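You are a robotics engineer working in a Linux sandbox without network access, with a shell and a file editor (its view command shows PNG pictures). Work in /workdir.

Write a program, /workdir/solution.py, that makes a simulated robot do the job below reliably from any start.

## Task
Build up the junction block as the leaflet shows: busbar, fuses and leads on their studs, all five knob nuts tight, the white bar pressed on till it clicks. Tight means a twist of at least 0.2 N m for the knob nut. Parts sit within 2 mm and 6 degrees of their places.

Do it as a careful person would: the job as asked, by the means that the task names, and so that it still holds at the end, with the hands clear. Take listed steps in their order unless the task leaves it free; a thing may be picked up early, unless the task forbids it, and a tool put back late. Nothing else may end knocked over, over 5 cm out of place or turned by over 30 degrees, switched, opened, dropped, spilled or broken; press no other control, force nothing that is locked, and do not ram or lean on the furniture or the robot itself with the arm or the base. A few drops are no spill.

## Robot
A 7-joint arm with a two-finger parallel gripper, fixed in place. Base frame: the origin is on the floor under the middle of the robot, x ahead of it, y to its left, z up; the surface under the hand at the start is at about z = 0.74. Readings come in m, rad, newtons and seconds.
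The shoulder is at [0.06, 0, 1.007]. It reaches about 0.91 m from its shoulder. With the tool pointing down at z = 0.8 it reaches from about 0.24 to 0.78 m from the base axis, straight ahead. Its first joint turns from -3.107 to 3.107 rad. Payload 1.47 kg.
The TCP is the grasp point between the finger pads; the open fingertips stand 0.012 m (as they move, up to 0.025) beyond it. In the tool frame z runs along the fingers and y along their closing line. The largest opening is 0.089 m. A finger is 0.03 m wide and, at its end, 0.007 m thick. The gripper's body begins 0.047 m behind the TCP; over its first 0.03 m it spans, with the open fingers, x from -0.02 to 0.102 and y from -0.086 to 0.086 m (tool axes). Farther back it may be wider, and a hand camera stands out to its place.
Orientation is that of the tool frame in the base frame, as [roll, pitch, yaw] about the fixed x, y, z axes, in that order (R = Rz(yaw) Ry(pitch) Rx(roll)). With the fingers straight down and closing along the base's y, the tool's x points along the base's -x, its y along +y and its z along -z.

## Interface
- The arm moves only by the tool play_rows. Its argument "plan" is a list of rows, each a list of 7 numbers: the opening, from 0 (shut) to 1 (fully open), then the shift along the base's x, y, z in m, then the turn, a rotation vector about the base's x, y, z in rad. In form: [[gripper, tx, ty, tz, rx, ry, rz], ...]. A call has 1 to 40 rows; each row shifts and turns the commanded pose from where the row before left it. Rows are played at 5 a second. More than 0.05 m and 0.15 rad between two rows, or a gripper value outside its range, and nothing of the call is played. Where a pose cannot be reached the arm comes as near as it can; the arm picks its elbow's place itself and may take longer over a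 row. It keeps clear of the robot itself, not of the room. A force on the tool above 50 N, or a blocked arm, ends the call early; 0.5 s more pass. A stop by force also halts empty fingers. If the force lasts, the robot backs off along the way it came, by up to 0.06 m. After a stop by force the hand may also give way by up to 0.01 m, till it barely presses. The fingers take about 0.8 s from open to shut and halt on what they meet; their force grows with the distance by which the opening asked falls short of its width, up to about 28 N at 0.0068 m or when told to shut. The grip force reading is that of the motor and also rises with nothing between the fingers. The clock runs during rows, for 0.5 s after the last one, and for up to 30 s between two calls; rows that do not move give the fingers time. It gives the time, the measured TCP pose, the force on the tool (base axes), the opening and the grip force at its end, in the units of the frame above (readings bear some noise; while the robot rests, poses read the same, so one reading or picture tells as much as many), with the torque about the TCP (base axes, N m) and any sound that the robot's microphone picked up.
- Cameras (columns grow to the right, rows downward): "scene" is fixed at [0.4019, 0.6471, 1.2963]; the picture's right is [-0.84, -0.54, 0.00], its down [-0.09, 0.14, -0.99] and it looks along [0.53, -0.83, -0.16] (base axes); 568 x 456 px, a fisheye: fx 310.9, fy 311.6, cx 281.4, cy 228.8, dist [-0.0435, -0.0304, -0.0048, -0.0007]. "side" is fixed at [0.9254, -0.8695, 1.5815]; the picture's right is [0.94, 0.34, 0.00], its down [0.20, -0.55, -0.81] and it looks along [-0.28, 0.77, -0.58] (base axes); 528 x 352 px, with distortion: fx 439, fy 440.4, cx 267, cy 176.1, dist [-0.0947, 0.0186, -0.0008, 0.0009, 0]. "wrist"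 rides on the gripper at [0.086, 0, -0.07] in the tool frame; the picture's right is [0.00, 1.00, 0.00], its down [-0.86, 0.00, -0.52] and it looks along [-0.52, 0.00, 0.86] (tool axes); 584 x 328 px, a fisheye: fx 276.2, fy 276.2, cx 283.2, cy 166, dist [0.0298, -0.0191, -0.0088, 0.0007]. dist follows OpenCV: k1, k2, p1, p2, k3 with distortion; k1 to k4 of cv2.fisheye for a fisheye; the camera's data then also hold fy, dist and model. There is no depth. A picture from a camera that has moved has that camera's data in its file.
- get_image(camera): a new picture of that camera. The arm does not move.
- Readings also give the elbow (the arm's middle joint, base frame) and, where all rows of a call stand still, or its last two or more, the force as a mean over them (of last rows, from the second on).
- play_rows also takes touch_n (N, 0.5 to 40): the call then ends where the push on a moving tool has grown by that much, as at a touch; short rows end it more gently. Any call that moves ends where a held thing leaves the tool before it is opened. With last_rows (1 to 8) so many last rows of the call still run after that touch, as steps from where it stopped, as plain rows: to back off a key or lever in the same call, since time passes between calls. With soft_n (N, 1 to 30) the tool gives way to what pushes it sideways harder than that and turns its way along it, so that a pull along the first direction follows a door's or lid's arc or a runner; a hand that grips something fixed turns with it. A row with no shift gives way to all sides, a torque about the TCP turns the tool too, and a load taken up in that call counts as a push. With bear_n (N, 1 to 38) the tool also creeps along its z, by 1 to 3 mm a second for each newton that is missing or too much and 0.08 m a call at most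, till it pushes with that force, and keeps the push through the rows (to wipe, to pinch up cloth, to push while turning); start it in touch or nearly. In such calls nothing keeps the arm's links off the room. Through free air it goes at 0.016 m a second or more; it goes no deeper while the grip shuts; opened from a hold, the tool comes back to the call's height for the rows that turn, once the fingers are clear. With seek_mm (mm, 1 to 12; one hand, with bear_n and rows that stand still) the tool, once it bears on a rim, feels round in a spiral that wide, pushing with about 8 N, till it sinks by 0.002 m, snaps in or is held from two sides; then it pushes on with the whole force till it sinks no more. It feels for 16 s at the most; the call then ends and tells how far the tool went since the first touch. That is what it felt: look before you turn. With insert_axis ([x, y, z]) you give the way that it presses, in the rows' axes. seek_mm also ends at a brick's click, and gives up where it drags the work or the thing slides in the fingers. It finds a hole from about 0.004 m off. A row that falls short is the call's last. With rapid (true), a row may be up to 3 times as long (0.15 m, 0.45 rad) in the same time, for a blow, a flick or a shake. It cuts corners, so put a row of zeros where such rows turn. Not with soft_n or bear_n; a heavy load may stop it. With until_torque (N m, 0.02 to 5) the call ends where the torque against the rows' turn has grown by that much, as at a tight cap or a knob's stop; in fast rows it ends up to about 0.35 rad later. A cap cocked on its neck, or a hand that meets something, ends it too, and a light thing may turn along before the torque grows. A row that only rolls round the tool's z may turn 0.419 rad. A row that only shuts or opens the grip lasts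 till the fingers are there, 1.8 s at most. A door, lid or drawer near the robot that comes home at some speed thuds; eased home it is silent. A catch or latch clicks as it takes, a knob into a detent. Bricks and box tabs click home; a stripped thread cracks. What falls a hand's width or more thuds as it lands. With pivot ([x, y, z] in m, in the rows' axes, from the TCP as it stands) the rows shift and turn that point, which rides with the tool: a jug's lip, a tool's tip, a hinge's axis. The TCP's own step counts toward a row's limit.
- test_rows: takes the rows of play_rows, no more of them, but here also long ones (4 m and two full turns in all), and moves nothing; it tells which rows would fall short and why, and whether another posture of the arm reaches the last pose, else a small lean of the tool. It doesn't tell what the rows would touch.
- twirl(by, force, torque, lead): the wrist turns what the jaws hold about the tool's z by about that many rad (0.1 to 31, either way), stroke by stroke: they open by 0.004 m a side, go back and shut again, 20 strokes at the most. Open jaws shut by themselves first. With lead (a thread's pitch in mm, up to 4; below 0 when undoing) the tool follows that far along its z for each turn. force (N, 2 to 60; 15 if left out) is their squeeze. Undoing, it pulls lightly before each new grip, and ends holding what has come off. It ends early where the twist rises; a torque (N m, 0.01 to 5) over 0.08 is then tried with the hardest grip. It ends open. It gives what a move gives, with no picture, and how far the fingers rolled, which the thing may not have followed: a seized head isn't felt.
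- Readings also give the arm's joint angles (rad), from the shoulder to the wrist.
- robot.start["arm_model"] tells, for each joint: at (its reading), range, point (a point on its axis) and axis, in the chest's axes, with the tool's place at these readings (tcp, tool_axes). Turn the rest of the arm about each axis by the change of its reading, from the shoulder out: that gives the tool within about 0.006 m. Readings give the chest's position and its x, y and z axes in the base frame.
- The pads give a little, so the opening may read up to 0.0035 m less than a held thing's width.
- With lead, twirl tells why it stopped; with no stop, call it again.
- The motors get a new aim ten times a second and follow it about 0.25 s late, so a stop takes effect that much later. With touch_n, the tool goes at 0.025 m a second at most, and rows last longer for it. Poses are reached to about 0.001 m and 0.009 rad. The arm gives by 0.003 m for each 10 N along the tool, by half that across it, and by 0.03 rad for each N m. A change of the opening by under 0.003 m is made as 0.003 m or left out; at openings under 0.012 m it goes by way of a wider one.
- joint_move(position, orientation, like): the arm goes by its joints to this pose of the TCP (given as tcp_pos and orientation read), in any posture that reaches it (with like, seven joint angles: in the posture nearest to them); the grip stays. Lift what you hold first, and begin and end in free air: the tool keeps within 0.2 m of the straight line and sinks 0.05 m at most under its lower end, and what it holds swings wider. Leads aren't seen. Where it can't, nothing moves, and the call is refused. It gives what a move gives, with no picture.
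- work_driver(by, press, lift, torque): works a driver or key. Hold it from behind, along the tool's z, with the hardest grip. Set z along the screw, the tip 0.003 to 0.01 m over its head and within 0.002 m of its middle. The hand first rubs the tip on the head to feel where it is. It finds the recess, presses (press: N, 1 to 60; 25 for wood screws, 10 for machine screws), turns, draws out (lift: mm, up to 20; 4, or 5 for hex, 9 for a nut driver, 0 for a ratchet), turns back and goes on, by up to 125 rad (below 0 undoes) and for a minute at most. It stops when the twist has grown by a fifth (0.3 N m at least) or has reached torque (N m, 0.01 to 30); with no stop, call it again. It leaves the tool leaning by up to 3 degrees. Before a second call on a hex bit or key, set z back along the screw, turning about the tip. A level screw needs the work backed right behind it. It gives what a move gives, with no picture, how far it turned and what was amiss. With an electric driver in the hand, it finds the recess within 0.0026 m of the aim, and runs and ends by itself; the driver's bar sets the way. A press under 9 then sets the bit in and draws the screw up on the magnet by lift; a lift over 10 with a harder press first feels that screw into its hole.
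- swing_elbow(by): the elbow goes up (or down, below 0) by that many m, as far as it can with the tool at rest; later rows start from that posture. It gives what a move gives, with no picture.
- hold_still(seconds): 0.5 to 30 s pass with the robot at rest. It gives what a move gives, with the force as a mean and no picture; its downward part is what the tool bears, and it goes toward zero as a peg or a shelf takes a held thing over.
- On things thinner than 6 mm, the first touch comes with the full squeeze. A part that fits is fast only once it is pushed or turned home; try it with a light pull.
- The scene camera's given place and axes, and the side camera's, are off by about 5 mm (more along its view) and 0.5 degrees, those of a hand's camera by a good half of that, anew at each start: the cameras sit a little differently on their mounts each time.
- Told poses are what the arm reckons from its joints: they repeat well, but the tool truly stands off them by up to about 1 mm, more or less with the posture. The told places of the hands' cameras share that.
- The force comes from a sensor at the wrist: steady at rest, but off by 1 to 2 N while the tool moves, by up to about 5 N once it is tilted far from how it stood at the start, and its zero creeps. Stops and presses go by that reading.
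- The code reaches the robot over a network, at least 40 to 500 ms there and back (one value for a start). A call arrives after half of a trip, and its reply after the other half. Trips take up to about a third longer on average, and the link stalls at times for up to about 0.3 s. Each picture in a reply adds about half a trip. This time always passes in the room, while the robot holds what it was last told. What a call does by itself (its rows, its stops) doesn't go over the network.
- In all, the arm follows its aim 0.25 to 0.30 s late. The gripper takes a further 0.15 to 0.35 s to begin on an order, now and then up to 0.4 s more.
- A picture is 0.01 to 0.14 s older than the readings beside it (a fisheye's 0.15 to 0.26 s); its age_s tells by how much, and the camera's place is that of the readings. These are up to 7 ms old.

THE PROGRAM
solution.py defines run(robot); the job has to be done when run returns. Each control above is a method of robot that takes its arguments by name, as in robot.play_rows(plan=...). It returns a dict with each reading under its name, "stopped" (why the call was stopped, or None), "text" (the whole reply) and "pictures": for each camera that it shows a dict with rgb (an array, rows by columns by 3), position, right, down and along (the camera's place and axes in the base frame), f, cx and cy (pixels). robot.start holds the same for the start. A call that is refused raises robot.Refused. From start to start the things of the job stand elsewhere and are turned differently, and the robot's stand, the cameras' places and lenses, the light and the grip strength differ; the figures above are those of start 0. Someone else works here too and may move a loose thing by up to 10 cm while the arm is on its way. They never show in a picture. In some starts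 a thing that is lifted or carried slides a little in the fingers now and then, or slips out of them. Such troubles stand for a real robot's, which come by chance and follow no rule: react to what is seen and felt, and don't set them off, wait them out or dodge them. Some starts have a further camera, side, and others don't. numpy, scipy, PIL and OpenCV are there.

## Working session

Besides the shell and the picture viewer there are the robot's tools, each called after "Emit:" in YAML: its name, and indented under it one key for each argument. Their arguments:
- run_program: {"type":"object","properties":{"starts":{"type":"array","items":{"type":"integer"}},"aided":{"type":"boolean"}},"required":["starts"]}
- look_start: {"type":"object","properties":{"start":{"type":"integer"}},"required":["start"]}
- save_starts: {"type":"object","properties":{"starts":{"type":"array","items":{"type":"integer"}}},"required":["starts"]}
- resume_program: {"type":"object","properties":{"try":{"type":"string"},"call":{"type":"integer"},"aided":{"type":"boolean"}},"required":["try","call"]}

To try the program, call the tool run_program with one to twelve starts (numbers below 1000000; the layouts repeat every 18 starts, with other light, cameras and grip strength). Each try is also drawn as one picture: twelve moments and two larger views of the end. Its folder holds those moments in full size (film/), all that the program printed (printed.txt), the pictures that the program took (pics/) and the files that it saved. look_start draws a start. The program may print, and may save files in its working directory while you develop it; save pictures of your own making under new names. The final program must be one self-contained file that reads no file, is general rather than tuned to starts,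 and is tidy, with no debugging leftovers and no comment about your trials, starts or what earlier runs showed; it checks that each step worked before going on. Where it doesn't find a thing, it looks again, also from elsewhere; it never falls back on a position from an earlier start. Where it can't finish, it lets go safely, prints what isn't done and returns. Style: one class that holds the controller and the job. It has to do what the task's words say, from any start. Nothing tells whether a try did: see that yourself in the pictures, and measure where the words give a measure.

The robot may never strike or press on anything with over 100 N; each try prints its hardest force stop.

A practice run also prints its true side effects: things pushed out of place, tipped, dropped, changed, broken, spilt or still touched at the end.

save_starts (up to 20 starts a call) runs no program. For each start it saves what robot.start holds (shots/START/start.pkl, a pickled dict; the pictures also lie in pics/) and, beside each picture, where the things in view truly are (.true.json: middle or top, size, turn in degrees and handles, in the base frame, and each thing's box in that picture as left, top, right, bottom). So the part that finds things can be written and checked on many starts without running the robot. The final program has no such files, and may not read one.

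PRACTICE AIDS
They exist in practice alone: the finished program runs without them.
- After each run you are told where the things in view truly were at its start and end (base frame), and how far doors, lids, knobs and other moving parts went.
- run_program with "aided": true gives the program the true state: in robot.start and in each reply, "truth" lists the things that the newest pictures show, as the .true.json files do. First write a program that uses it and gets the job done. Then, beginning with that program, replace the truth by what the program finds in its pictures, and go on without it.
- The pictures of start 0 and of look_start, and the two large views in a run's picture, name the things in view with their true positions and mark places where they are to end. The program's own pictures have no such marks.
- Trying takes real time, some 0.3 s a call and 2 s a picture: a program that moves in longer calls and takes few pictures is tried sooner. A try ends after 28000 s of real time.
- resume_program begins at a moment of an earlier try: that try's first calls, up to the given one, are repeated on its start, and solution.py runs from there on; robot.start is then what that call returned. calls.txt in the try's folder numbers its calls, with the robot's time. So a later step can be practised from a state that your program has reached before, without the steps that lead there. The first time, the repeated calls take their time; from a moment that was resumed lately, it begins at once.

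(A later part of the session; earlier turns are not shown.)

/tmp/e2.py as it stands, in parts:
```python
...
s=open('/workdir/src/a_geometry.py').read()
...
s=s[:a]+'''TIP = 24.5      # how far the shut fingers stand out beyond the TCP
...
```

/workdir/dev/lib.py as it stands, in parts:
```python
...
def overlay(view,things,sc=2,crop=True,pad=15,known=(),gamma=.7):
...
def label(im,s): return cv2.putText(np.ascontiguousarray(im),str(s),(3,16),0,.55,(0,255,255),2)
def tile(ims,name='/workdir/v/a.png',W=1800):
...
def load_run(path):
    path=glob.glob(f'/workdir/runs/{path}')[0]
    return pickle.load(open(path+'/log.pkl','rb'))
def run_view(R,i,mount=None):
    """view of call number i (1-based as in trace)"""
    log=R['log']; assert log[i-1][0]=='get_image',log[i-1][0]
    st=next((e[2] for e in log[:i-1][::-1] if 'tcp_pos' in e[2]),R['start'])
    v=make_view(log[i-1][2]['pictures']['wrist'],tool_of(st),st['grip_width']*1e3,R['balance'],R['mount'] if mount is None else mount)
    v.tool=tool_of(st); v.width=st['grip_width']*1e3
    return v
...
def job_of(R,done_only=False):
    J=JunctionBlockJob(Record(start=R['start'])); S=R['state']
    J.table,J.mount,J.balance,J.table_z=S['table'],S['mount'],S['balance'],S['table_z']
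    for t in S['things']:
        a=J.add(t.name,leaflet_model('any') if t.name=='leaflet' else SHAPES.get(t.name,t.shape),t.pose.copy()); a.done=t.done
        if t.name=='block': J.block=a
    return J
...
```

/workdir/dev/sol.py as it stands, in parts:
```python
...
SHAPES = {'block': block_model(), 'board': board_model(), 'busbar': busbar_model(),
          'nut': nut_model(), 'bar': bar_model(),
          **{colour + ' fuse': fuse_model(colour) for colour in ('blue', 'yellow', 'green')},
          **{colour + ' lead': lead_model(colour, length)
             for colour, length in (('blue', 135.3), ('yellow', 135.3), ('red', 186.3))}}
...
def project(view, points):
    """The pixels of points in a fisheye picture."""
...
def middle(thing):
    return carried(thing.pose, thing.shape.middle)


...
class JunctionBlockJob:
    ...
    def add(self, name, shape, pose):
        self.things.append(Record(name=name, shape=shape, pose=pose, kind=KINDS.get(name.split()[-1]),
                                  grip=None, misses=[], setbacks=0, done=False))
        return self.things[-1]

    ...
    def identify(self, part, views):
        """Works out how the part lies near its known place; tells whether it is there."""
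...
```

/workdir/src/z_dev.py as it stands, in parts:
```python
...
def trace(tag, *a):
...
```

Emit:
run_program:
  starts: [135,1103,1029,1144,1104,1141,1022,1179,1012,1071,1116,1170]
  aided: true

```text
start 135: the program ran to its end; ended at 1170 s after 608 calls; force stops 0; side effects: none; picture: runs/058_start135/film.png
truly, at the start (base frame, m): copper busbar middle [0.359, -0.475, 0.759], turned -125.0 degrees; yellow strip fuse middle [0.42, -0.126, 0.747], turned -32.0 degrees; blue strip fuse middle [0.451, -0.532, 0.747], turned 92.0 degrees; red battery lead middle [0.675, -0.059, 0.746], turned -166.0 degrees; yellow battery lead middle [0.485, -0.139, 0.746], turned -53.0 degrees; blue battery lead middle [0.771, 0.076, 0.746], turned 14.0 degrees; knob nut middle [0.23, -0.416, 0.754], turned 98.0 degrees; knob nut middle [0.511, -0.442, 0.754], turned 136.0 degrees; knob nut middle [0.149, -0.376, 0.754], turned -86.0 degrees; knob nut middle [0.386, -0.27, 0.754], turned 94.0 degrees; knob nut middle [0.562, -0.422, 0.754], turned 150.0 degrees; white clamp bar middle [0.754, -0.154, 0.747], turned -140.0 degrees; green strip fuse middle [0.262, -0.375, 0.747], turned -135.0 degrees; nut board middle [0.338, -0.46, 0.749], turned -125.0 degrees
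truly, at the end (base frame, m): copper busbar middle [0.598, -0.315, 0.781], turned -135.0 degrees; yellow strip fuse middle [0.618, -0.258, 0.787], turned -135.0 degrees; blue strip fuse middle [0.541, -0.336, 0.787], turned -135.0 degrees; red battery lead middle [0.535, -0.253, 0.789], turned -135.0 degrees; yellow battery lead middle [0.556, -0.195, 0.791], turned -135.0 degrees; blue battery lead middle [0.479, -0.274, 0.791], turned -135.0 degrees; knob nut middle [0.23, -0.416, 0.754], turned 98.0 degrees; knob nut middle [0.511, -0.442, 0.754], turned 136.0 degrees; knob nut middle [0.149, -0.376, 0.754], turned -86.0 degrees; knob nut middle [0.386, -0.27, 0.754], turned 94.0 degrees; knob nut middle [0.56, -0.439, 0.754], turned 161.0 degrees; white clamp bar middle [0.502, -0.219, 0.806], turned -135.0 degrees; green strip fuse middle [0.262, -0.375, 0.747], turned -135.0 degrees; nut board middle [0.338, -0.46, 0.749], turned -125.0 degrees; leaflet middle [0.745, -0.476, 0.873], turned -128.0 degrees
busbar: a move ended early (the held thing left the tool (practice))
blue fuse: a move ended early (the held thing left the tool (practice))
yellow fuse: a move ended early (the held thing left the tool (practice))
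blue lead: a move ended early (the held thing left the tool (practice))
yellow lead: a move ended early (the held thing left the tool (practice))
bar: a move ended early (the held thing left the tool (practice))
The junction block is built up.

start 1103: the program ran to its end; ended at 1037 s after 570 calls; force stops 0; side effects: none; picture: runs/058_start1103/film.png
truly, at the start (base frame, m): copper busbar middle [0.723, -0.162, 0.759], turned -71.0 degrees; yellow strip fuse middle [0.591, -0.25, 0.747], turned 176.0 degrees; blue strip fuse middle [0.487, -0.041, 0.747], turned -145.0 degrees; red battery lead middle [0.664, 0.405, 0.746], turned -97.0 degrees; yellow battery lead middle [0.525, 0.272, 0.746], turned 127.0 degrees; blue battery lead middle [0.559, 0.594, 0.746], turned 71.0 degrees; knob nut middle [0.712, 0.002, 0.754], turned 75.0 degrees; knob nut middle [0.587, -0.182, 0.753], turned 110.0 degrees; knob nut middle [0.717, -0.03, 0.754], turned 173.0 degrees; knob nut middle [0.489, 0.175, 0.754], turned -5.0 degrees; knob nut middle [0.595, -0.321, 0.754], turned 12.0 degrees; white clamp bar middle [0.728, 0.545, 0.747], turned 52.0 degrees
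truly, at the end (base frame, m): copper busbar middle [0.746, 0.149, 0.781], turned 90.0 degrees; yellow strip fuse middle [0.72, 0.204, 0.787], turned -90.0 degrees; blue strip fuse middle [0.721, 0.095, 0.787], turned -90.0 degrees; red battery lead middle [0.657, 0.15, 0.789], turned -90.0 degrees; yellow battery lead middle [0.632, 0.205, 0.791], turned -90.0 degrees; blue battery lead middle [0.631, 0.095, 0.791], turned -90.0 degrees; knob nut middle [0.72, -0.012, 0.754], turned 74.0 degrees; knob nut middle [0.587, -0.182, 0.753], turned 110.0 degrees; knob nut middle [0.718, -0.034, 0.754], turned 170.0 degrees; knob nut middle [0.489, 0.175, 0.754], turned -5.0 degrees; knob nut middle [0.595, -0.321, 0.754], turned 12.0 degrees; white clamp bar middle [0.61, 0.15, 0.806], turned 90.0 degrees; green strip fuse middle [0.55, -0.13, 0.747], turned -90.0 degrees; leaflet middle [0.953, 0.155, 0.873], turned -101.0 degrees; nut board middle [0.698, -0.171, 0.749], turned -71.0 degrees
busbar: a move ended early (the held thing left the tool (practice))
blue fuse: a move ended early (the held thing left the tool (practice))
blue fuse: it is no longer where it was
blue fuse: it is no longer where it was
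yellow fuse: a move ended early (the held thing left the tool (practice))
red lead: a move ended early (the held thing left the tool (practice))
bar: a move ended early (the held thing left the tool (practice))
The junction block is built up.

start 1029: the program ran to its end; ended at 1049 s after 310 calls; force stops 0; side effects: none; picture: runs/058_start1029/film.png
truly, at the start (base frame, m): copper busbar middle [0.345, -0.664, 0.759], turned -162.0 degrees; yellow strip fuse middle [0.322, -0.462, 0.747], turned 144.0 degrees; blue strip fuse middle [0.377, -0.402, 0.747], turned -166.0 degrees; red battery lead middle [0.566, -0.173, 0.746], turned -89.0 degrees; yellow battery lead middle [0.704, -0.25, 0.746], turned -47.0 degrees; blue battery lead middle [0.716, -0.074, 0.746], turned -55.0 degrees; knob nut middle [0.428, -0.261, 0.754], turned -175.0 degrees; knob nut middle [0.4, -0.343, 0.754], turned -133.0 degrees; knob nut middle [0.13, -0.577, 0.754], turned 25.0 degrees; knob nut middle [0.408, -0.482, 0.754], turned 106.0 degrees; knob nut middle [0.658, -0.5, 0.754], turned 56.0 degrees; white clamp bar middle [0.778, -0.351, 0.747], turned -127.0 degrees
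truly, at the end (base frame, m): copper busbar middle [0.539, -0.478, 0.771], turned -118.0 degrees; yellow strip fuse middle [0.322, -0.462, 0.747], turned 144.0 degrees; blue strip fuse middle [0.339, -0.367, 0.747], turned -157.0 degrees; red battery lead middle [0.566, -0.173, 0.746], turned -89.0 degrees; yellow battery lead middle [0.704, -0.25, 0.746], turned -47.0 degrees; blue battery lead middle [0.716, -0.074, 0.746], turned -55.0 degrees; knob nut middle [0.428, -0.261, 0.754], turned -175.0 degrees; knob nut middle [0.4, -0.343, 0.754], turned -133.0 degrees; knob nut middle [0.13, -0.577, 0.754], turned 25.0 degrees; knob nut middle [0.408, -0.482, 0.754], turned 106.0 degrees; knob nut middle [0.658, -0.5, 0.754], turned 56.0 degrees; white clamp bar middle [0.68, -0.025, 0.747], turned -140.0 degrees; leaflet middle [0.812, -0.562, 0.873], turned -129.0 degrees; nut board middle [0.337, -0.639, 0.749], turned -162.0 degrees; green strip fuse middle [0.262, -0.516, 0.747], turned -135.0 degrees
busbar: it could not be gripped where it lay
busbar: a move ended early (the held thing left the tool (practice))
busbar: it could not be gripped where it lay
busbar: it could not be gripped where it lay
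busbar: it could not be gripped where it lay
busbar: it could not be gripped where it lay
busbar: it could not be gripped where it lay
busbar: it could not be gripped where it lay
busbar: it could not be gripped where it lay
busbar: it could not be gripped where it lay
busbar: it could not be gripped where it lay
busbar: it could not be gripped where it lay
busbar: it could not be gripped where it lay
busbar: it could not be gripped where it lay
busbar: it could not be gripped where it lay
busbar: it could not be gripped where it lay
busbar: it could not be gripped where it lay
Stopped: busbar: it could not be gripped where it lay. Not done: busbar, blue fuse, yellow fuse, blue lead, yellow lead, red lead, bar

start 1144: the program ran to its end; ended at 1066 s after 533 calls; force stops 0; side effects: none; picture: runs/058_start1144/film.png
truly, at the start (base frame, m): copper busbar middle [0.423, -0.516, 0.759], turned -130.0 degrees; yellow strip fuse middle [0.152, -0.486, 0.747], turned 129.0 degrees; blue strip fuse middle [0.353, -0.232, 0.747], turned 49.0 degrees; red battery lead middle [0.537, -0.046, 0.746], turned -24.0 degrees; yellow battery lead middle [0.841, 0.058, 0.746], turned 44.0 degrees; blue battery lead middle [0.756, -0.052, 0.746], turned 48.0 degrees; knob nut middle [0.401, -0.347, 0.754], turned -157.0 degrees; knob nut middle [0.213, -0.411, 0.754], turned 58.0 degrees; knob nut middle [0.171, -0.553, 0.754], turned 43.0 degrees; knob nut middle [0.405, -0.472, 0.762], turned 154.0 degrees; knob nut middle [0.338, -0.361, 0.754], turned -107.0 degrees; white clamp bar middle [0.885, -0.158, 0.747], turned -106.0 degrees; green strip fuse middle [0.262, -0.375, 0.747], turned -135.0 degrees
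truly, at the end (base frame, m): copper busbar middle [0.597, -0.315, 0.781], turned -135.0 degrees; yellow strip fuse middle [0.618, -0.258, 0.787], turned -135.0 degrees; blue strip fuse middle [0.541, -0.336, 0.787], turned 45.0 degrees; red battery lead middle [0.538, -0.224, 0.804], turned -121.0 degrees; yellow battery lead middle [0.556, -0.195, 0.791], turned -135.0 degrees; blue battery lead middle [0.478, -0.274, 0.791], turned -135.0 degrees; knob nut middle [0.401, -0.347, 0.754], turned -157.0 degrees; knob nut middle [0.213, -0.411, 0.754], turned 58.0 degrees; knob nut middle [0.171, -0.553, 0.754], turned 43.0 degrees; knob nut middle [0.405, -0.472, 0.762], turned 154.0 degrees; knob nut middle [0.338, -0.361, 0.754], turned -107.0 degrees; white clamp bar middle [0.885, -0.158, 0.747], turned -106.0 degrees; nut board middle [0.402, -0.499, 0.749], turned -130.0 degrees; leaflet middle [0.79, -0.492, 0.873], turned -134.0 degrees; green strip fuse middle [0.262, -0.375, 0.747], turned -135.0 degrees
busbar: a move ended early (the held thing left the tool (practice))
blue fuse: a move ended early (the held thing left the tool (practice))
yellow fuse: a move ended early (the held thing left the tool (practice))
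yellow lead: a move ended early (the held thing left the tool (practice))
red lead: a move ended early (the held thing left the tool (practice))
red lead: it was not found
Stopped: red lead: it was not found. Not done: red lead, bar

start 1104: the program ran to its end; ended at 1064 s after 325 calls; force stops 0; side effects: none; picture: runs/058_start1104/film.png
truly, at the start (base frame, m): copper busbar middle [0.546, -0.252, 0.759], turned -96.0 degrees; yellow strip fuse middle [0.354, -0.177, 0.747], turned 79.0 degrees; blue strip fuse middle [0.461, -0.51, 0.747], turned 42.0 degrees; red battery lead middle [0.498, 0.44, 0.746], turned 98.0 degrees; yellow battery lead middle [0.406, 0.155, 0.746], turned 154.0 degrees; blue battery lead middle [0.463, 0.335, 0.746], turned 84.0 degrees; knob nut middle [0.629, -0.16, 0.754], turned -132.0 degrees; knob nut middle [0.653, -0.064, 0.754], turned 130.0 degrees; knob nut middle [0.306, -0.362, 0.754], turned -172.0 degrees; knob nut middle [0.653, -0.26, 0.754], turned 81.0 degrees; knob nut middle [0.368, -0.088, 0.754], turned -73.0 degrees; white clamp bar middle [0.654, 0.169, 0.747], turned 85.0 degrees
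truly, at the end (base frame, m): copper busbar middle [0.596, -0.001, 0.781], turned -90.0 degrees; yellow strip fuse middle [0.354, -0.177, 0.747], turned 79.0 degrees; blue strip fuse middle [0.588, -0.139, 0.747], turned 54.0 degrees; red battery lead middle [0.498, 0.44, 0.746], turned 98.0 degrees; yellow battery lead middle [0.406, 0.155, 0.746], turned 154.0 degrees; blue battery lead middle [0.463, 0.335, 0.746], turned 84.0 degrees; knob nut middle [0.629, -0.16, 0.754], turned -132.0 degrees; knob nut middle [0.653, -0.064, 0.754], turned 130.0 degrees; knob nut middle [0.306, -0.362, 0.754], turned -172.0 degrees; knob nut middle [0.653, -0.26, 0.754], turned 81.0 degrees; knob nut middle [0.368, -0.088, 0.754], turned -73.0 degrees; white clamp bar middle [0.654, 0.169, 0.747], turned 85.0 degrees; nut board middle [0.52, -0.249, 0.749], turned -96.0 degrees; leaflet middle [0.804, -0.018, 0.873], turned -85.0 degrees; green strip fuse middle [0.4, -0.28, 0.747], turned -90.0 degrees; tape roll middle [0.89, -0.43, 0.749], turned -90.0 degrees
busbar: a move ended early (the held thing left the tool (practice))
blue fuse: a move ended early (the held thing left the tool (practice))
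blue fuse: it could not be gripped where it lay
blue fuse: it could not be gripped where it lay
blue fuse: it could not be gripped where it lay
blue fuse: it could not be gripped where it lay
blue fuse: it could not be gripped where it lay
blue fuse: it could not be gripped where it lay
blue fuse: it could not be gripped where it lay
blue fuse: it could not be gripped where it lay
blue fuse: it could not be gripped where it lay
blue fuse: it could not be gripped where it lay
blue fuse: it could not be gripped where it lay
blue fuse: it could not be gripped where it lay
blue fuse: it could not be gripped where it lay
blue fuse: it could not be gripped where it lay
blue fuse: it could not be gripped where it lay
blue fuse: it could not be gripped where it lay
blue fuse: it could not be gripped where it lay
blue fuse: it could not be gripped where it lay
blue fuse: it could not be gripped where it lay
Stopped: blue fuse: it could not be gripped where it lay. Not done: blue fuse, yellow fuse, blue lead, yellow lead, red lead, bar

start 1141: the program ran to its end; ended at 1573 s after 661 calls; force stops 0; side effects: none; picture: runs/058_start1141/film.png
truly, at the start (base frame, m): copper busbar middle [0.367, -0.48, 0.759], turned -135.0 degrees; yellow strip fuse middle [0.253, -0.621, 0.747], turned -51.0 degrees; blue strip fuse middle [0.528, -0.463, 0.747], turned 6.0 degrees; red battery lead middle [0.852, 0.013, 0.746], turned -155.0 degrees; yellow battery lead middle [0.463, -0.068, 0.746], turned 123.0 degrees; blue battery lead middle [0.796, -0.24, 0.746], turned -60.0 degrees; knob nut middle [0.175, -0.421, 0.754], turned -44.0 degrees; knob nut middle [0.284, -0.304, 0.754], turned 166.0 degrees; knob nut middle [0.235, -0.571, 0.754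], turned -98.0 degrees; knob nut middle [0.371, -0.248, 0.754], turned -73.0 degrees; knob nut middle [0.431, -0.351, 0.754], turned 15.0 degrees; white clamp bar middle [0.654, -0.094, 0.747], turned 148.0 degrees; green strip fuse middle [0.262, -0.375, 0.747], turned -135.0 degrees; nut board middle [0.348, -0.461, 0.749], turned -135.0 degrees
truly, at the end (base frame, m): copper busbar middle [0.598, -0.315, 0.781], turned 45.0 degrees; yellow strip fuse middle [0.619, -0.258, 0.787], turned 44.0 degrees; blue strip fuse middle [0.541, -0.336, 0.787], turned 45.0 degrees; red battery lead middle [0.535, -0.252, 0.789], turned -135.0 degrees; yellow battery lead middle [0.555, -0.196, 0.791], turned -135.0 degrees; blue battery lead middle [0.479, -0.274, 0.791], turned -135.0 degrees; knob nut middle [0.175, -0.421, 0.754], turned -44.0 degrees; knob nut middle [0.284, -0.304, 0.754], turned 166.0 degrees; knob nut middle [0.235, -0.571, 0.754], turned -98.0 degrees; knob nut middle [0.371, -0.248, 0.754], turned -73.0 degrees; knob nut middle [0.431, -0.351, 0.754], turned 15.0 degrees; white clamp bar middle [0.502, -0.219, 0.806], turned 45.0 degrees; green strip fuse middle [0.262, -0.375, 0.747], turned -135.0 degrees; nut board middle [0.348, -0.461, 0.749], turned -135.0 degrees; leaflet middle [0.831, -0.432, 0.873], turned -137.0 degrees
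blue fuse: a move ended early (the held thing left the tool (practice))
blue lead: a move ended early (the held thing left the tool (practice))
yellow lead: a move ended early (the held thing left the tool (practice))
red lead: a move ended early (the held thing left the tool (practice))
bar: a move ended early (the held thing left the tool (practice))
The junction block is built up.

start 1022: the program ran to its end; ended at 980 s after 521 calls; force stops 0; side effects: none; picture: runs/058_start1022/film.png
truly, at the start (base frame, m): copper busbar middle [0.511, -0.028, 0.759], turned -95.0 degrees; yellow strip fuse middle [0.601, 0.08, 0.747], turned -151.0 degrees; blue strip fuse middle [0.411, -0.201, 0.747], turned -149.0 degrees; red battery lead middle [0.456, 0.48, 0.746], turned -89.0 degrees; yellow battery lead middle [0.393, 0.391, 0.746], turned -93.0 degrees; blue battery lead middle [0.601, 0.546, 0.746], turned -73.0 degrees; knob nut middle [0.703, 0.006, 0.754], turned 44.0 degrees; knob nut middle [0.643, 0.312, 0.754], turned 70.0 degrees; knob nut middle [0.626, 0.188, 0.754], turned 62.0 degrees; knob nut middle [0.361, -0.116, 0.754], turned -154.0 degrees; knob nut middle [0.497, 0.072, 0.762], turned 151.0 degrees; white clamp bar middle [0.369, 0.653, 0.747], turned 10.0 degrees; nut board middle [0.485, -0.025, 0.749], turned -95.0 degrees; green strip fuse middle [0.35, -0.03, 0.747], turned -90.0 degrees; cable tie bundle middle [0.77, -0.33, 0.77], turned 6.0 degrees
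truly, at the end (base frame, m): copper busbar middle [0.545, 0.249, 0.781], turned 90.0 degrees; yellow strip fuse middle [0.52, 0.305, 0.787], turned -90.0 degrees; blue strip fuse middle [0.521, 0.195, 0.787], turned -90.0 degrees; red battery lead middle [0.457, 0.25, 0.789], turned -90.0 degrees; yellow battery lead middle [0.432, 0.305, 0.791], turned -90.0 degrees; blue battery lead middle [0.432, 0.196, 0.791], turned -90.0 degrees; knob nut middle [0.703, 0.006, 0.754], turned 44.0 degrees; knob nut middle [0.643, 0.312, 0.754], turned 70.0 degrees; knob nut middle [0.626, 0.188, 0.754], turned 62.0 degrees; knob nut middle [0.361, -0.116, 0.754], turned -154.0 degrees; knob nut middle [0.497, 0.072, 0.762], turned 151.0 degrees; white clamp bar middle [0.41, 0.25, 0.806], turned 90.0 degrees; green strip fuse middle [0.35, -0.03, 0.747], turned -90.0 degrees; nut board middle [0.485, -0.025, 0.749], turned -95.0 degrees; leaflet middle [0.802, 0.263, 0.873], turned -90.0 degrees
yellow fuse: a move ended early (the held thing left the tool (practice))
yellow fuse: the jaws did not close on it
yellow fuse: the jaws did not close on it
yellow lead: a move ended early (stopped in row 4: the held thing left the tool; the commanded pose is now the measured one)
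yellow lead: a move ended early (the held thing left the tool (practice))
yellow lead: a finger met something on the way down
red lead: a move ended early (the held thing left the tool (practice))
The junction block is built up.

start 1179: the program ran to its end; ended at 833 s after 379 calls; force stops 0; side effects: none; picture: runs/058_start1179/film.png
truly, at the start (base frame, m): copper busbar middle [0.359, -0.475, 0.759], turned -125.0 degrees; yellow strip fuse middle [0.42, -0.126, 0.747], turned -32.0 degrees; blue strip fuse middle [0.451, -0.532, 0.747], turned 92.0 degrees; red battery lead middle [0.675, -0.059, 0.746], turned -166.0 degrees; yellow battery lead middle [0.485, -0.139, 0.746], turned -53.0 degrees; blue battery lead middle [0.771, 0.076, 0.746], turned 14.0 degrees; knob nut middle [0.23, -0.416, 0.754], turned 98.0 degrees; knob nut middle [0.511, -0.442, 0.754], turned 136.0 degrees; knob nut middle [0.149, -0.376, 0.754], turned -86.0 degrees; knob nut middle [0.386, -0.27, 0.754], turned 94.0 degrees; knob nut middle [0.562, -0.422, 0.754], turned 150.0 degrees; white clamp bar middle [0.754, -0.154, 0.747], turned -140.0 degrees; green strip fuse middle [0.262, -0.375, 0.747], turned -135.0 degrees; nut board middle [0.338, -0.46, 0.749], turned -125.0 degrees
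truly, at the end (base frame, m): copper busbar middle [0.598, -0.315, 0.781], turned 45.0 degrees; yellow strip fuse middle [0.619, -0.258, 0.787], turned 45.0 degrees; blue strip fuse middle [0.541, -0.335, 0.787], turned -135.0 degrees; red battery lead middle [0.535, -0.253, 0.789], turned -135.0 degrees; yellow battery lead middle [0.556, -0.195, 0.792], turned 44.0 degrees; blue battery lead middle [0.478, -0.273, 0.791], turned -135.0 degrees; knob nut middle [0.23, -0.416, 0.754], turned 98.0 degrees; knob nut middle [0.511, -0.442, 0.754], turned 136.0 degrees; knob nut middle [0.149, -0.376, 0.754], turned -86.0 degrees; knob nut middle [0.386, -0.27, 0.754], turned 94.0 degrees; knob nut middle [0.562, -0.422, 0.754], turned 150.0 degrees; white clamp bar middle [0.502, -0.219, 0.806], turned -135.0 degrees; green strip fuse middle [0.262, -0.375, 0.747], turned -135.0 degrees; nut board middle [0.338, -0.46, 0.749], turned -125.0 degrees; leaflet middle [0.745, -0.476, 0.873], turned -128.0 degrees
blue fuse: a move ended early (the held thing left the tool (practice))
blue fuse: it could not be gripped where it lay
blue lead: a move ended early (the held thing left the tool (practice))
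blue lead: it is no longer where it was
yellow lead: a move ended early (the held thing left the tool (practice))
The junction block is built up.

start 1012: the program ran to its end; ended at 1519 s after 725 calls; force stops 0; side effects: none; picture: runs/058_start1012/film.png
truly, at the start (base frame, m): copper busbar middle [0.367, -0.551, 0.759], turned -135.0 degrees; yellow strip fuse middle [0.236, -0.355, 0.747], turned 112.0 degrees; blue strip fuse middle [0.319, -0.28, 0.747], turned 53.0 degrees; red battery lead middle [0.608, -0.158, 0.746], turned -129.0 degrees; yellow battery lead middle [0.718, -0.119, 0.746], turned 66.0 degrees; blue battery lead middle [0.765, 0.022, 0.746], turned -111.0 degrees; knob nut middle [0.65, -0.467, 0.754], turned -134.0 degrees; knob nut middle [0.547, -0.503, 0.754], turned -158.0 degrees; knob nut middle [0.274, -0.67, 0.754], turned -169.0 degrees; knob nut middle [0.318, -0.372, 0.754], turned -141.0 degrees; knob nut middle [0.48, -0.519, 0.754], turned -79.0 degrees; white clamp bar middle [0.815, -0.258, 0.747], turned -130.0 degrees
truly, at the end (base frame, m): copper busbar middle [0.598, -0.386, 0.781], turned 45.0 degrees; yellow strip fuse middle [0.619, -0.329, 0.787], turned 45.0 degrees; blue strip fuse middle [0.541, -0.407, 0.787], turned -135.0 degrees; red battery lead middle [0.535, -0.323, 0.789], turned -135.0 degrees; yellow battery lead middle [0.556, -0.267, 0.791], turned -135.0 degrees; blue battery lead middle [0.479, -0.344, 0.791], turned -135.0 degrees; knob nut middle [0.65, -0.467, 0.754], turned -134.0 degrees; knob nut middle [0.513, -0.539, 0.752], turned -171.0 degrees; knob nut middle [0.274, -0.67, 0.754], turned -169.0 degrees; knob nut middle [0.318, -0.372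, 0.754], turned -141.0 degrees; knob nut middle [0.48, -0.519, 0.754], turned -79.0 degrees; white clamp bar middle [0.502, -0.29, 0.806], turned -135.0 degrees; green strip fuse middle [0.262, -0.445, 0.747], turned -135.0 degrees; nut board middle [0.348, -0.532, 0.749], turned -135.0 degrees; leaflet middle [0.73, -0.561, 0.873], turned -141.0 degrees
busbar: a move ended early (the held thing left the tool (practice))
busbar: it could not be gripped where it lay
blue fuse: a move ended early (the held thing left the tool (practice))
yellow fuse: a move ended early (the held thing left the tool (practice))
blue lead: it is no longer where it was
blue lead: a move ended early (the held thing left the tool (practice))
blue lead: a move ended early (stopped in row 5: the held thing left the tool; the commanded pose is now the measured one)
blue lead: a move ended early (stopped in row 7: the held thing left the tool; the commanded pose is now the measured one)
bar: a move ended early (the held thing left the tool (practice))
bar: it did not click, so it is taken to lie upside down
The junction block is built up.

start 1071: the program ran to its end; ended at 998 s after 520 calls; force stops 0; side effects: none; picture: runs/058_start1071/film.png
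truly, at the start (base frame, m): copper busbar middle [0.359, -0.475, 0.759], turned -125.0 degrees; yellow strip fuse middle [0.42, -0.126, 0.747], turned -32.0 degrees; blue strip fuse middle [0.451, -0.532, 0.747], turned 92.0 degrees; red battery lead middle [0.675, -0.058, 0.746], turned -166.0 degrees; yellow battery lead middle [0.485, -0.139, 0.746], turned -52.0 degrees; blue battery lead middle [0.771, 0.076, 0.746], turned 14.0 degrees; knob nut middle [0.23, -0.416, 0.754], turned 98.0 degrees; knob nut middle [0.511, -0.442, 0.754], turned 136.0 degrees; knob nut middle [0.149, -0.376, 0.754], turned -86.0 degrees; knob nut middle [0.386, -0.27, 0.754], turned 94.0 degrees; knob nut middle [0.562, -0.422, 0.754], turned 150.0 degrees; white clamp bar middle [0.754, -0.153, 0.747], turned -140.0 degrees; green strip fuse middle [0.262, -0.375, 0.747], turned -135.0 degrees; nut board middle [0.338, -0.46, 0.749], turned -125.0 degrees
truly, at the end (base frame, m): copper busbar middle [0.598, -0.314, 0.781], turned 45.0 degrees; yellow strip fuse middle [0.619, -0.258, 0.787], turned 45.0 degrees; blue strip fuse middle [0.54, -0.336, 0.787], turned -135.0 degrees; red battery lead middle [0.535, -0.252, 0.789], turned -135.0 degrees; yellow battery lead middle [0.556, -0.196, 0.791], turned -135.0 degrees; blue battery lead middle [0.478, -0.273, 0.791], turned -135.0 degrees; knob nut middle [0.23, -0.416, 0.754], turned 98.0 degrees; knob nut middle [0.511, -0.442, 0.754], turned 136.0 degrees; knob nut middle [0.149, -0.376, 0.754], turned -86.0 degrees; knob nut middle [0.386, -0.27, 0.754], turned 94.0 degrees; knob nut middle [0.562, -0.422, 0.754], turned 150.0 degrees; white clamp bar middle [0.502, -0.219, 0.806], turned -135.0 degrees; green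 strip fuse middle [0.262, -0.375, 0.747], turned -135.0 degrees; nut board middle [0.338, -0.46, 0.749], turned -125.0 degrees; leaflet middle [0.745, -0.476, 0.873], turned -128.0 degrees
busbar: a move ended early (the held thing left the tool (practice))
yellow fuse: a move ended early (the held thing left the tool (practice))
yellow lead: a move ended early (the held thing left the tool (practice))
red lead: a move ended early (the held thing left the tool (practice))
red lead: it was not found
The junction block is built up.

start 1116: the program ran to its end; ended at 395 s after 200 calls; force stops 0; side effects: none; picture: runs/058_start1116/film.png
truly, at the start (base frame, m): copper busbar middle [0.788, 0.08, 0.759], turned -38.0 degrees; yellow strip fuse middle [0.711, -0.123, 0.747], turned -3.0 degrees; blue strip fuse middle [0.608, -0.059, 0.747], turned -90.0 degrees; red battery lead middle [0.604, 0.411, 0.746], turned -133.0 degrees; yellow battery lead middle [0.508, 0.087, 0.746], turned 47.0 degrees; blue battery lead middle [0.371, 0.291, 0.746], turned 33.0 degrees; knob nut middle [0.539, 0.136, 0.754], turned 129.0 degrees; knob nut middle [0.808, -0.169, 0.754], turned 135.0 degrees; knob nut middle [0.802, 0.203, 0.754], turned 24.0 degrees; knob nut middle [0.643, 0.011, 0.754], turned -21.0 degrees; knob nut middle [0.669, 0.129, 0.754], turned 2.0 degrees; white clamp bar middle [0.464, 0.458, 0.747], turned -61.0 degrees; green strip fuse middle [0.693, -0.056, 0.747], turned -45.0 degrees
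truly, at the end (base frame, m): copper busbar middle [0.653, 0.232, 0.78], turned -45.0 degrees; yellow strip fuse middle [0.711, -0.123, 0.747], turned -3.0 degrees; blue strip fuse middle [0.608, -0.059, 0.747], turned -90.0 degrees; red battery lead middle [0.604, 0.411, 0.746], turned -133.0 degrees; yellow battery lead middle [0.508, 0.087, 0.746], turned 47.0 degrees; blue battery lead middle [0.371, 0.291, 0.746], turned 33.0 degrees; knob nut middle [0.539, 0.136, 0.754], turned 129.0 degrees; knob nut middle [0.808, -0.169, 0.754], turned 135.0 degrees; knob nut middle [0.802, 0.203, 0.754], turned 24.0 degrees; knob nut middle [0.643, 0.011, 0.754], turned -21.0 degrees; knob nut middle [0.669, 0.129, 0.754], turned 2.0 degrees; white clamp bar middle [0.464, 0.458, 0.747], turned -61.0 degrees; leaflet middle [0.796, 0.451, 0.873], turned -50.0 degrees; nut board middle [0.771, 0.059, 0.749], turned -38.0 degrees; green strip fuse middle [0.693, -0.056, 0.747], turned -45.0 degrees
busbar: a move ended early (the held thing left the tool (practice))
busbar: it was not found
Stopped: busbar: it was not found. Not done: busbar, blue fuse, yellow fuse, blue lead, yellow lead, red lead, bar

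start 1170: the program ran to its end; ended at 1140 s after 554 calls; force stops 0; side effects: none; picture: runs/058_start1170/film.png
truly, at the start (base frame, m): copper busbar middle [0.788, 0.08, 0.759], turned -38.0 degrees; yellow strip fuse middle [0.711, -0.123, 0.747], turned -3.0 degrees; blue strip fuse middle [0.608, -0.059, 0.747], turned -90.0 degrees; red battery lead middle [0.604, 0.411, 0.746], turned -133.0 degrees; yellow battery lead middle [0.508, 0.087, 0.746], turned 47.0 degrees; blue battery lead middle [0.371, 0.291, 0.746], turned 33.0 degrees; knob nut middle [0.539, 0.136, 0.754], turned 129.0 degrees; knob nut middle [0.808, -0.169, 0.754], turned 135.0 degrees; knob nut middle [0.802, 0.203, 0.754], turned 24.0 degrees; knob nut middle [0.643, 0.011, 0.754], turned -21.0 degrees; knob nut middle [0.669, 0.129, 0.754], turned 2.0 degrees; white clamp bar middle [0.464, 0.458, 0.747], turned -61.0 degrees; green strip fuse middle [0.693, -0.056, 0.747], turned -45.0 degrees
truly, at the end (base frame, m): copper busbar middle [0.633, 0.28, 0.781], turned -45.0 degrees; yellow strip fuse middle [0.576, 0.3, 0.787], turned 135.0 degrees; blue strip fuse middle [0.654, 0.223, 0.787], turned -45.0 degrees; red battery lead middle [0.582, 0.233, 0.796], turned -47.0 degrees; yellow battery lead middle [0.514, 0.237, 0.791], turned -45.0 degrees; blue battery lead middle [0.592, 0.16, 0.791], turned -45.0 degrees; knob nut middle [0.539, 0.136, 0.754], turned 129.0 degrees; knob nut middle [0.808, -0.169, 0.754], turned 135.0 degrees; knob nut middle [0.802, 0.203, 0.754], turned 24.0 degrees; knob nut middle [0.643, 0.011, 0.754], turned -21.0 degrees; knob nut middle [0.67, 0.13, 0.754], turned 2.0 degrees; white clamp bar middle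 [0.464, 0.458, 0.747], turned -61.0 degrees
blue fuse: a move ended early (the held thing left the tool (practice))
yellow fuse: a move ended early (the held thing left the tool (practice))
yellow lead: a move ended early (the held thing left the tool (practice))
red lead: a move ended early (the held thing left the tool (practice))
red lead: it was not found
Stopped: red lead: it was not found. Not done: red lead, bar
```

```bash
cd /workdir; cat > dev/f.sh <<'E'
#!/bin/bash
awk -v a=$2 -v b=$3 '{n=substr($1,2)+0} n>=a && n<=b' /workdir/runs/$1/trace.txt | grep -v test_rows | cut -c1-${4:-220}
E
chmod +x dev/f.sh; cat >> dev/lib.py <<'E'
def snap_job(R,n):
    """the job as it stood at the identify of call n, the part and its views"""
    _,things,setbacks=[s for s in R['snap'] if s[0]==n][0]
    J=job_of(R); shapes={t.name:t.shape for t in J.things}; J.things=[t for t in J.things if t.name in('block','clutter')]
    for name,pose,done,own in things:
        if name not in('block','clutter'):
            t=J.add(name,shapes.get(name) or SHAPES[name],pose.copy()); t.done=done
            if own: part=t; t.setbacks=setbacks
    imgs=[i+1 for i,e in enumerate(R['log'][:n]) if e[0]=='get_image'][-3:]
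    return J,part,[run_view(R,i) for i in imgs]
E
cat > dev/t70.py <<'E'
import sys; sys.path.insert(0,'/workdir/dev')
from lib import *
ims=[]
for a in sys.argv[1:]:
    run,n=a.split(':'); R=load_run(run); J,part,V=snap_job(R,int(n)); t=time.process_time()
    print(a,J.identify(part,V),'%.0fs'%(time.process_time()-t))
    for v in V:
        im=overlay(v,[part],sc=1.5,crop=False,known=J.things)
        c=(project(v,middle(part))*1.5).astype(int); c=np.array(im.shape[1::-1])-c; lo=np.clip(c-(290,150),0,np.array(im.shape[1::-1])-(580,300))
        ims.append(label(im[lo[1]:lo[1]+300,lo[0]:lo[0]+580],a[4:]))
tile(ims)
E
for s in 1029 1144 1104 1179 1116 1170 1071; do echo == $s; n=$(grep DROP runs/058_start$s/trace.txt | tail -1 | cut -d' ' -f1 | tr -d '#'); dev/f.sh 058_start$s $n $((n+65)) | grep -v "reference\|inspect" | head -9; done
```

```text
== 1029
#144 t=334 DROP busbar over [ 1. -0. 87.] 0.0
#144 PRINT busbar: a move ended early (the held thing left the tool (practice))
#155 t=358 identify busbar at [ 539.  -476.8  770.8] yaw 62 tilt 2.1 list -2 sup 0.72 right 0.91 news 0.84 [(2, 2.55), (0, 2.51), (0, 2.26)] TRUE [ 0.  -1.2  0.2] tilt 180
#155 PRINT busbar: it could not be gripped where it lay
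#166 t=405 identify busbar at [ 539.2 -476.9  770.6] yaw 62 tilt 1.0 list -1 sup 0.86 right 0.92 news 0.86 [(0, 2.7), (0, 2.49), (30, 2.34)] TRUE [-0.2 -1.1  0.4] tilt 180
#166 PRINT busbar: it could not be gripped where it lay
#177 t=452 identify busbar at [ 539.2 -476.9  771.2] yaw 62 tilt 0.0 list -0 sup 0.51 right 0.91 news 0.85 [(0, 2.43), (30, 2.33), (0, 2.29)] TRUE [-0.2 -1.1 -0.2] tilt 180
#177 PRINT busbar: it could not be gripped where it lay
#188 t=499 identify busbar at [ 539.2 -476.7  770.6] yaw 62 tilt 1.0 list -1 sup 0.85 right 0.92 news 0.86 [(1, 2.69), (0, 2.45), (0, 2.27)] TRUE [-0.2 -1.3  0.4] tilt 180
== 1144
#393 t=762 DROP red lead over [-43.   0. 112.] 0.0
#393 PRINT red lead: a move ended early (the held thing left the tool (practice))
#404 t=782 identify red lead at [ 540.3 -225.9  805.4] yaw -20 tilt 62.0 list -61 sup 0.17 right 0.69 news 0.34 [(62, 1.86), (60, 1.85), (58, 1.84)] TRUE [-2.3  1.9 -1.4] tilt 2
#413 t=809 identify red lead at [ 543.7 -224.6  802. ] yaw -21 tilt 57.5 list 56 sup 0.15 right 0.68 news 0.33 [(57, 1.82), (58, 1.78), (62, 1.76)] TRUE [-5.7  0.6  2. ] tilt 2
#431 t=850 identify red lead at [ 542.8 -226.1  804.5] yaw -21 tilt 64.0 list -63 sup 0.14 right 0.69 news 0.33 [(64, 1.84), (58, 1.79), (16, 1.71)] TRUE [-4.8  2.1 -0.5] tilt 2
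#437 t=880 unwind [1.159, 0.831, -2.424, 2.641, 1.232, 0.476, -0.883] [-1.253, -0.136, -0.003, 1.894, 0.0, 1.381, 0.002] F=[ 0.4 -0.2 -1. ] Tz=0.00 w=88.3
== 1104
#106 t=214 DROP blue fuse over [-26. -56.  89.] 0.0
#106 PRINT blue fuse: a move ended early (the held thing left the tool (practice))
#117 t=243 identify blue fuse none [] 
#126 t=256 identify blue fuse at [ 588.3 -138.2  746.4] yaw 144 tilt 0.0 list -0 sup 0.52 right 0.77 news 0.72 [(0, 2.27), (179, 1.87), (89, 1.65)] TRUE [-0.3 -0.8  0.6] tilt 0
#126 PRINT blue fuse: it could not be gripped where it lay
#137 t=307 identify blue fuse at [ 588.3 -138.5  746.4] yaw 144 tilt 0.0 list -0 sup 0.49 right 0.77 news 0.73 [(0, 2.24), (179, 1.84), (90, 1.64)] TRUE [-0.3 -0.5  0.6] tilt 0
#137 PRINT blue fuse: it could not be gripped where it lay
#148 t=350 identify blue fuse at [ 588.2 -138.8  746.4] yaw 144 tilt 0.0 list -0 sup 0.54 right 0.77 news 0.72 [(0, 2.3), (179, 1.87), (90, 1.67)] TRUE [-0.2 -0.2  0.6] tilt 0
#148 PRINT blue fuse: it could not be gripped where it lay
== 1179
#294 t=673 DROP yellow lead over [-131.   78.  112.] 0.0
#294 PRINT yellow lead: a move ended early (the held thing left the tool (practice))
#305 t=693 identify yellow lead at [527.1 -79.9 746.5] yaw 53 tilt 0.1 list -0 sup 0.55 right 0.81 news 0.69 [(0, 2.23), (119, 2.2), (119, 2.18)] TRUE [-1.1 -1.1 -0.5] tilt 120
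#308 t=715 hover [0.23 0.34 0.  ] sup 0.57 right 0.76 cost 0.1 state [ -0.13 483.01 766.21   1.06   0.     0.  ] q7 -1.038
#311 t=721 gripped short 0.0 F=[-0.  -0.1  0.2] Tz=0.00 w=12.7 
#318 t=732 thread short 1.3 block [ 0.07 -0.15] sup 0.34 off [ 0.82 -0.17  1.49] F=[0.2 0.1 0.1] Tz=0.02 w=12.7
#321 t=736 seated yellow lead [-0.0 0.0 0.0 | [ 0. -0.  0.]] sup 0.50 right 0.84
#330 t=751 identify red lead at [675.6 -58.1 746.5] yaw -75 tilt 0.1 list 0 sup 0.59 right 0.87 news 0.82 [(0, 2.47), (119, 2.17), (119, 2.15)] TRUE [-0.6  0.1 -0.5] tilt 0
#333 t=757 hover [-0.1   0.79  0.  ] sup 0.70 right 0.85 cost 0.1 state [ -0.16 635.14 766.21  -1.15   0.     0.  ] q7 1.021
== 1116
#60 t=134 DROP busbar over [-9. 38. 96.] 0.0
#60 PRINT busbar: a move ended early (the held thing left the tool (practice))
#71 t=161 identify busbar none [] 
#80 t=180 identify busbar none [] 
#98 t=206 identify busbar none [] 
== 1170
#414 t=837 DROP red lead over [-44.   1.  91.] 0.0
#414 PRINT red lead: a move ended early (the held thing left the tool (practice))
#425 t=856 identify red lead at [566.  216.4 793.5] yaw -135 tilt 60.6 list 60 sup 0.30 right 0.65 news 0.43 [(60, 1.93), (56, 1.85), (62, 1.67)] TRUE [16.  16.6  2.5] tilt 40
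#434 t=885 identify red lead at [564.  210.6 793.2] yaw -132 tilt 49.1 list -49 sup 0.28 right 0.64 news 0.43 [(49, 1.88), (59, 1.69), (64, 1.66)] TRUE [18.  22.4  2.8] tilt 40
#452 t=925 identify red lead at [567.7 216.4 793.6] yaw -133 tilt 57.6 list -57 sup 0.35 right 0.65 news 0.45 [(57, 2.04), (60, 1.93), (54, 1.7)] TRUE [14.3 16.6  2.4] tilt 40
== 1071
#310 t=590 DROP red lead over [-44.   0.  92.] 0.0
#310 PRINT red lead: a move ended early (the held thing left the tool (practice))
#321 t=608 identify red lead at [ 561.4 -228.1  797.2] yaw -53 tilt 59.2 list 58 sup 0.12 right 0.76 news 0.47 [(59, 1.9), (61, 1.88), (65, 1.72)] TRUE [0.6 0.1 3.8] tilt 7
#330 t=638 identify red lead at [ 480.8 -236.7  762.1] yaw 150 tilt 61.8 list -62 sup 0.19 right 0.55 news 0.34 [(61, 1.59), (7, 1.56), (59, 1.46)] TRUE [81.2  8.7 38.9] tilt 7
#348 t=662 identify red lead none [] 
```

```bash
cd /workdir; OMP_NUM_THREADS=1 timeout 550 python dev/t70.py 058_start1029:155 058_start1144:404 058_start1104:126 058_start1179:305 058_start1116:71 058_start1170:425 2>&1 | cut -c1-250
```

```text
  identify busbar (array([ 539. , -476.8,  770.8]), 'tilt 2 sup 0.72 right 0.91 news 0.84') [(2, 769, 0.72, 2.55), (0, 770, 0.62, 2.51), (0, 767, 0.48, 2.26), (45, 765, 0.47, 2.14)]
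058_start1029:155 True 15s
  identify red lead (array([ 540.3, -225.9,  805.4]), 'tilt 62 sup 0.17 right 0.69 news 0.34') [(62, 781, 0.17, 1.86), (60, 780, 0.16, 1.85), (58, 777, 0.15, 1.84), (58, 776, 0.15, 1.77)]
058_start1144:404 False 18s
  identify blue fuse (array([ 588.3, -138.2,  746.4]), 'tilt 0 sup 0.52 right 0.77 news 0.72') [(0, 740, 0.52, 2.27), (179, 753, 0.26, 1.87), (89, 749, 0.23, 1.65), (90, 749, 0.24, 1.65)]
058_start1104:126 True 4s
  identify yellow lead (array([527.1, -79.9, 746.5]), 'tilt 0 sup 0.55 right 0.81 news 0.69') [(0, 740, 0.55, 2.23), (119, 750, 0.39, 2.2), (119, 750, 0.53, 2.18), (60, 748, 0.39, 2.07)]
058_start1179:305 True 18s
  identify busbar None []
058_start1116:71 False 1s
  identify red lead (array([566. , 216.4, 793.5]), 'tilt 61 sup 0.30 right 0.65 news 0.43') [(60, 780, 0.3, 1.93), (56, 780, 0.23, 1.85), (62, 774, 0.25, 1.67), (123, 779, 0.26, 1.6)]
058_start1170:425 False 14s
```

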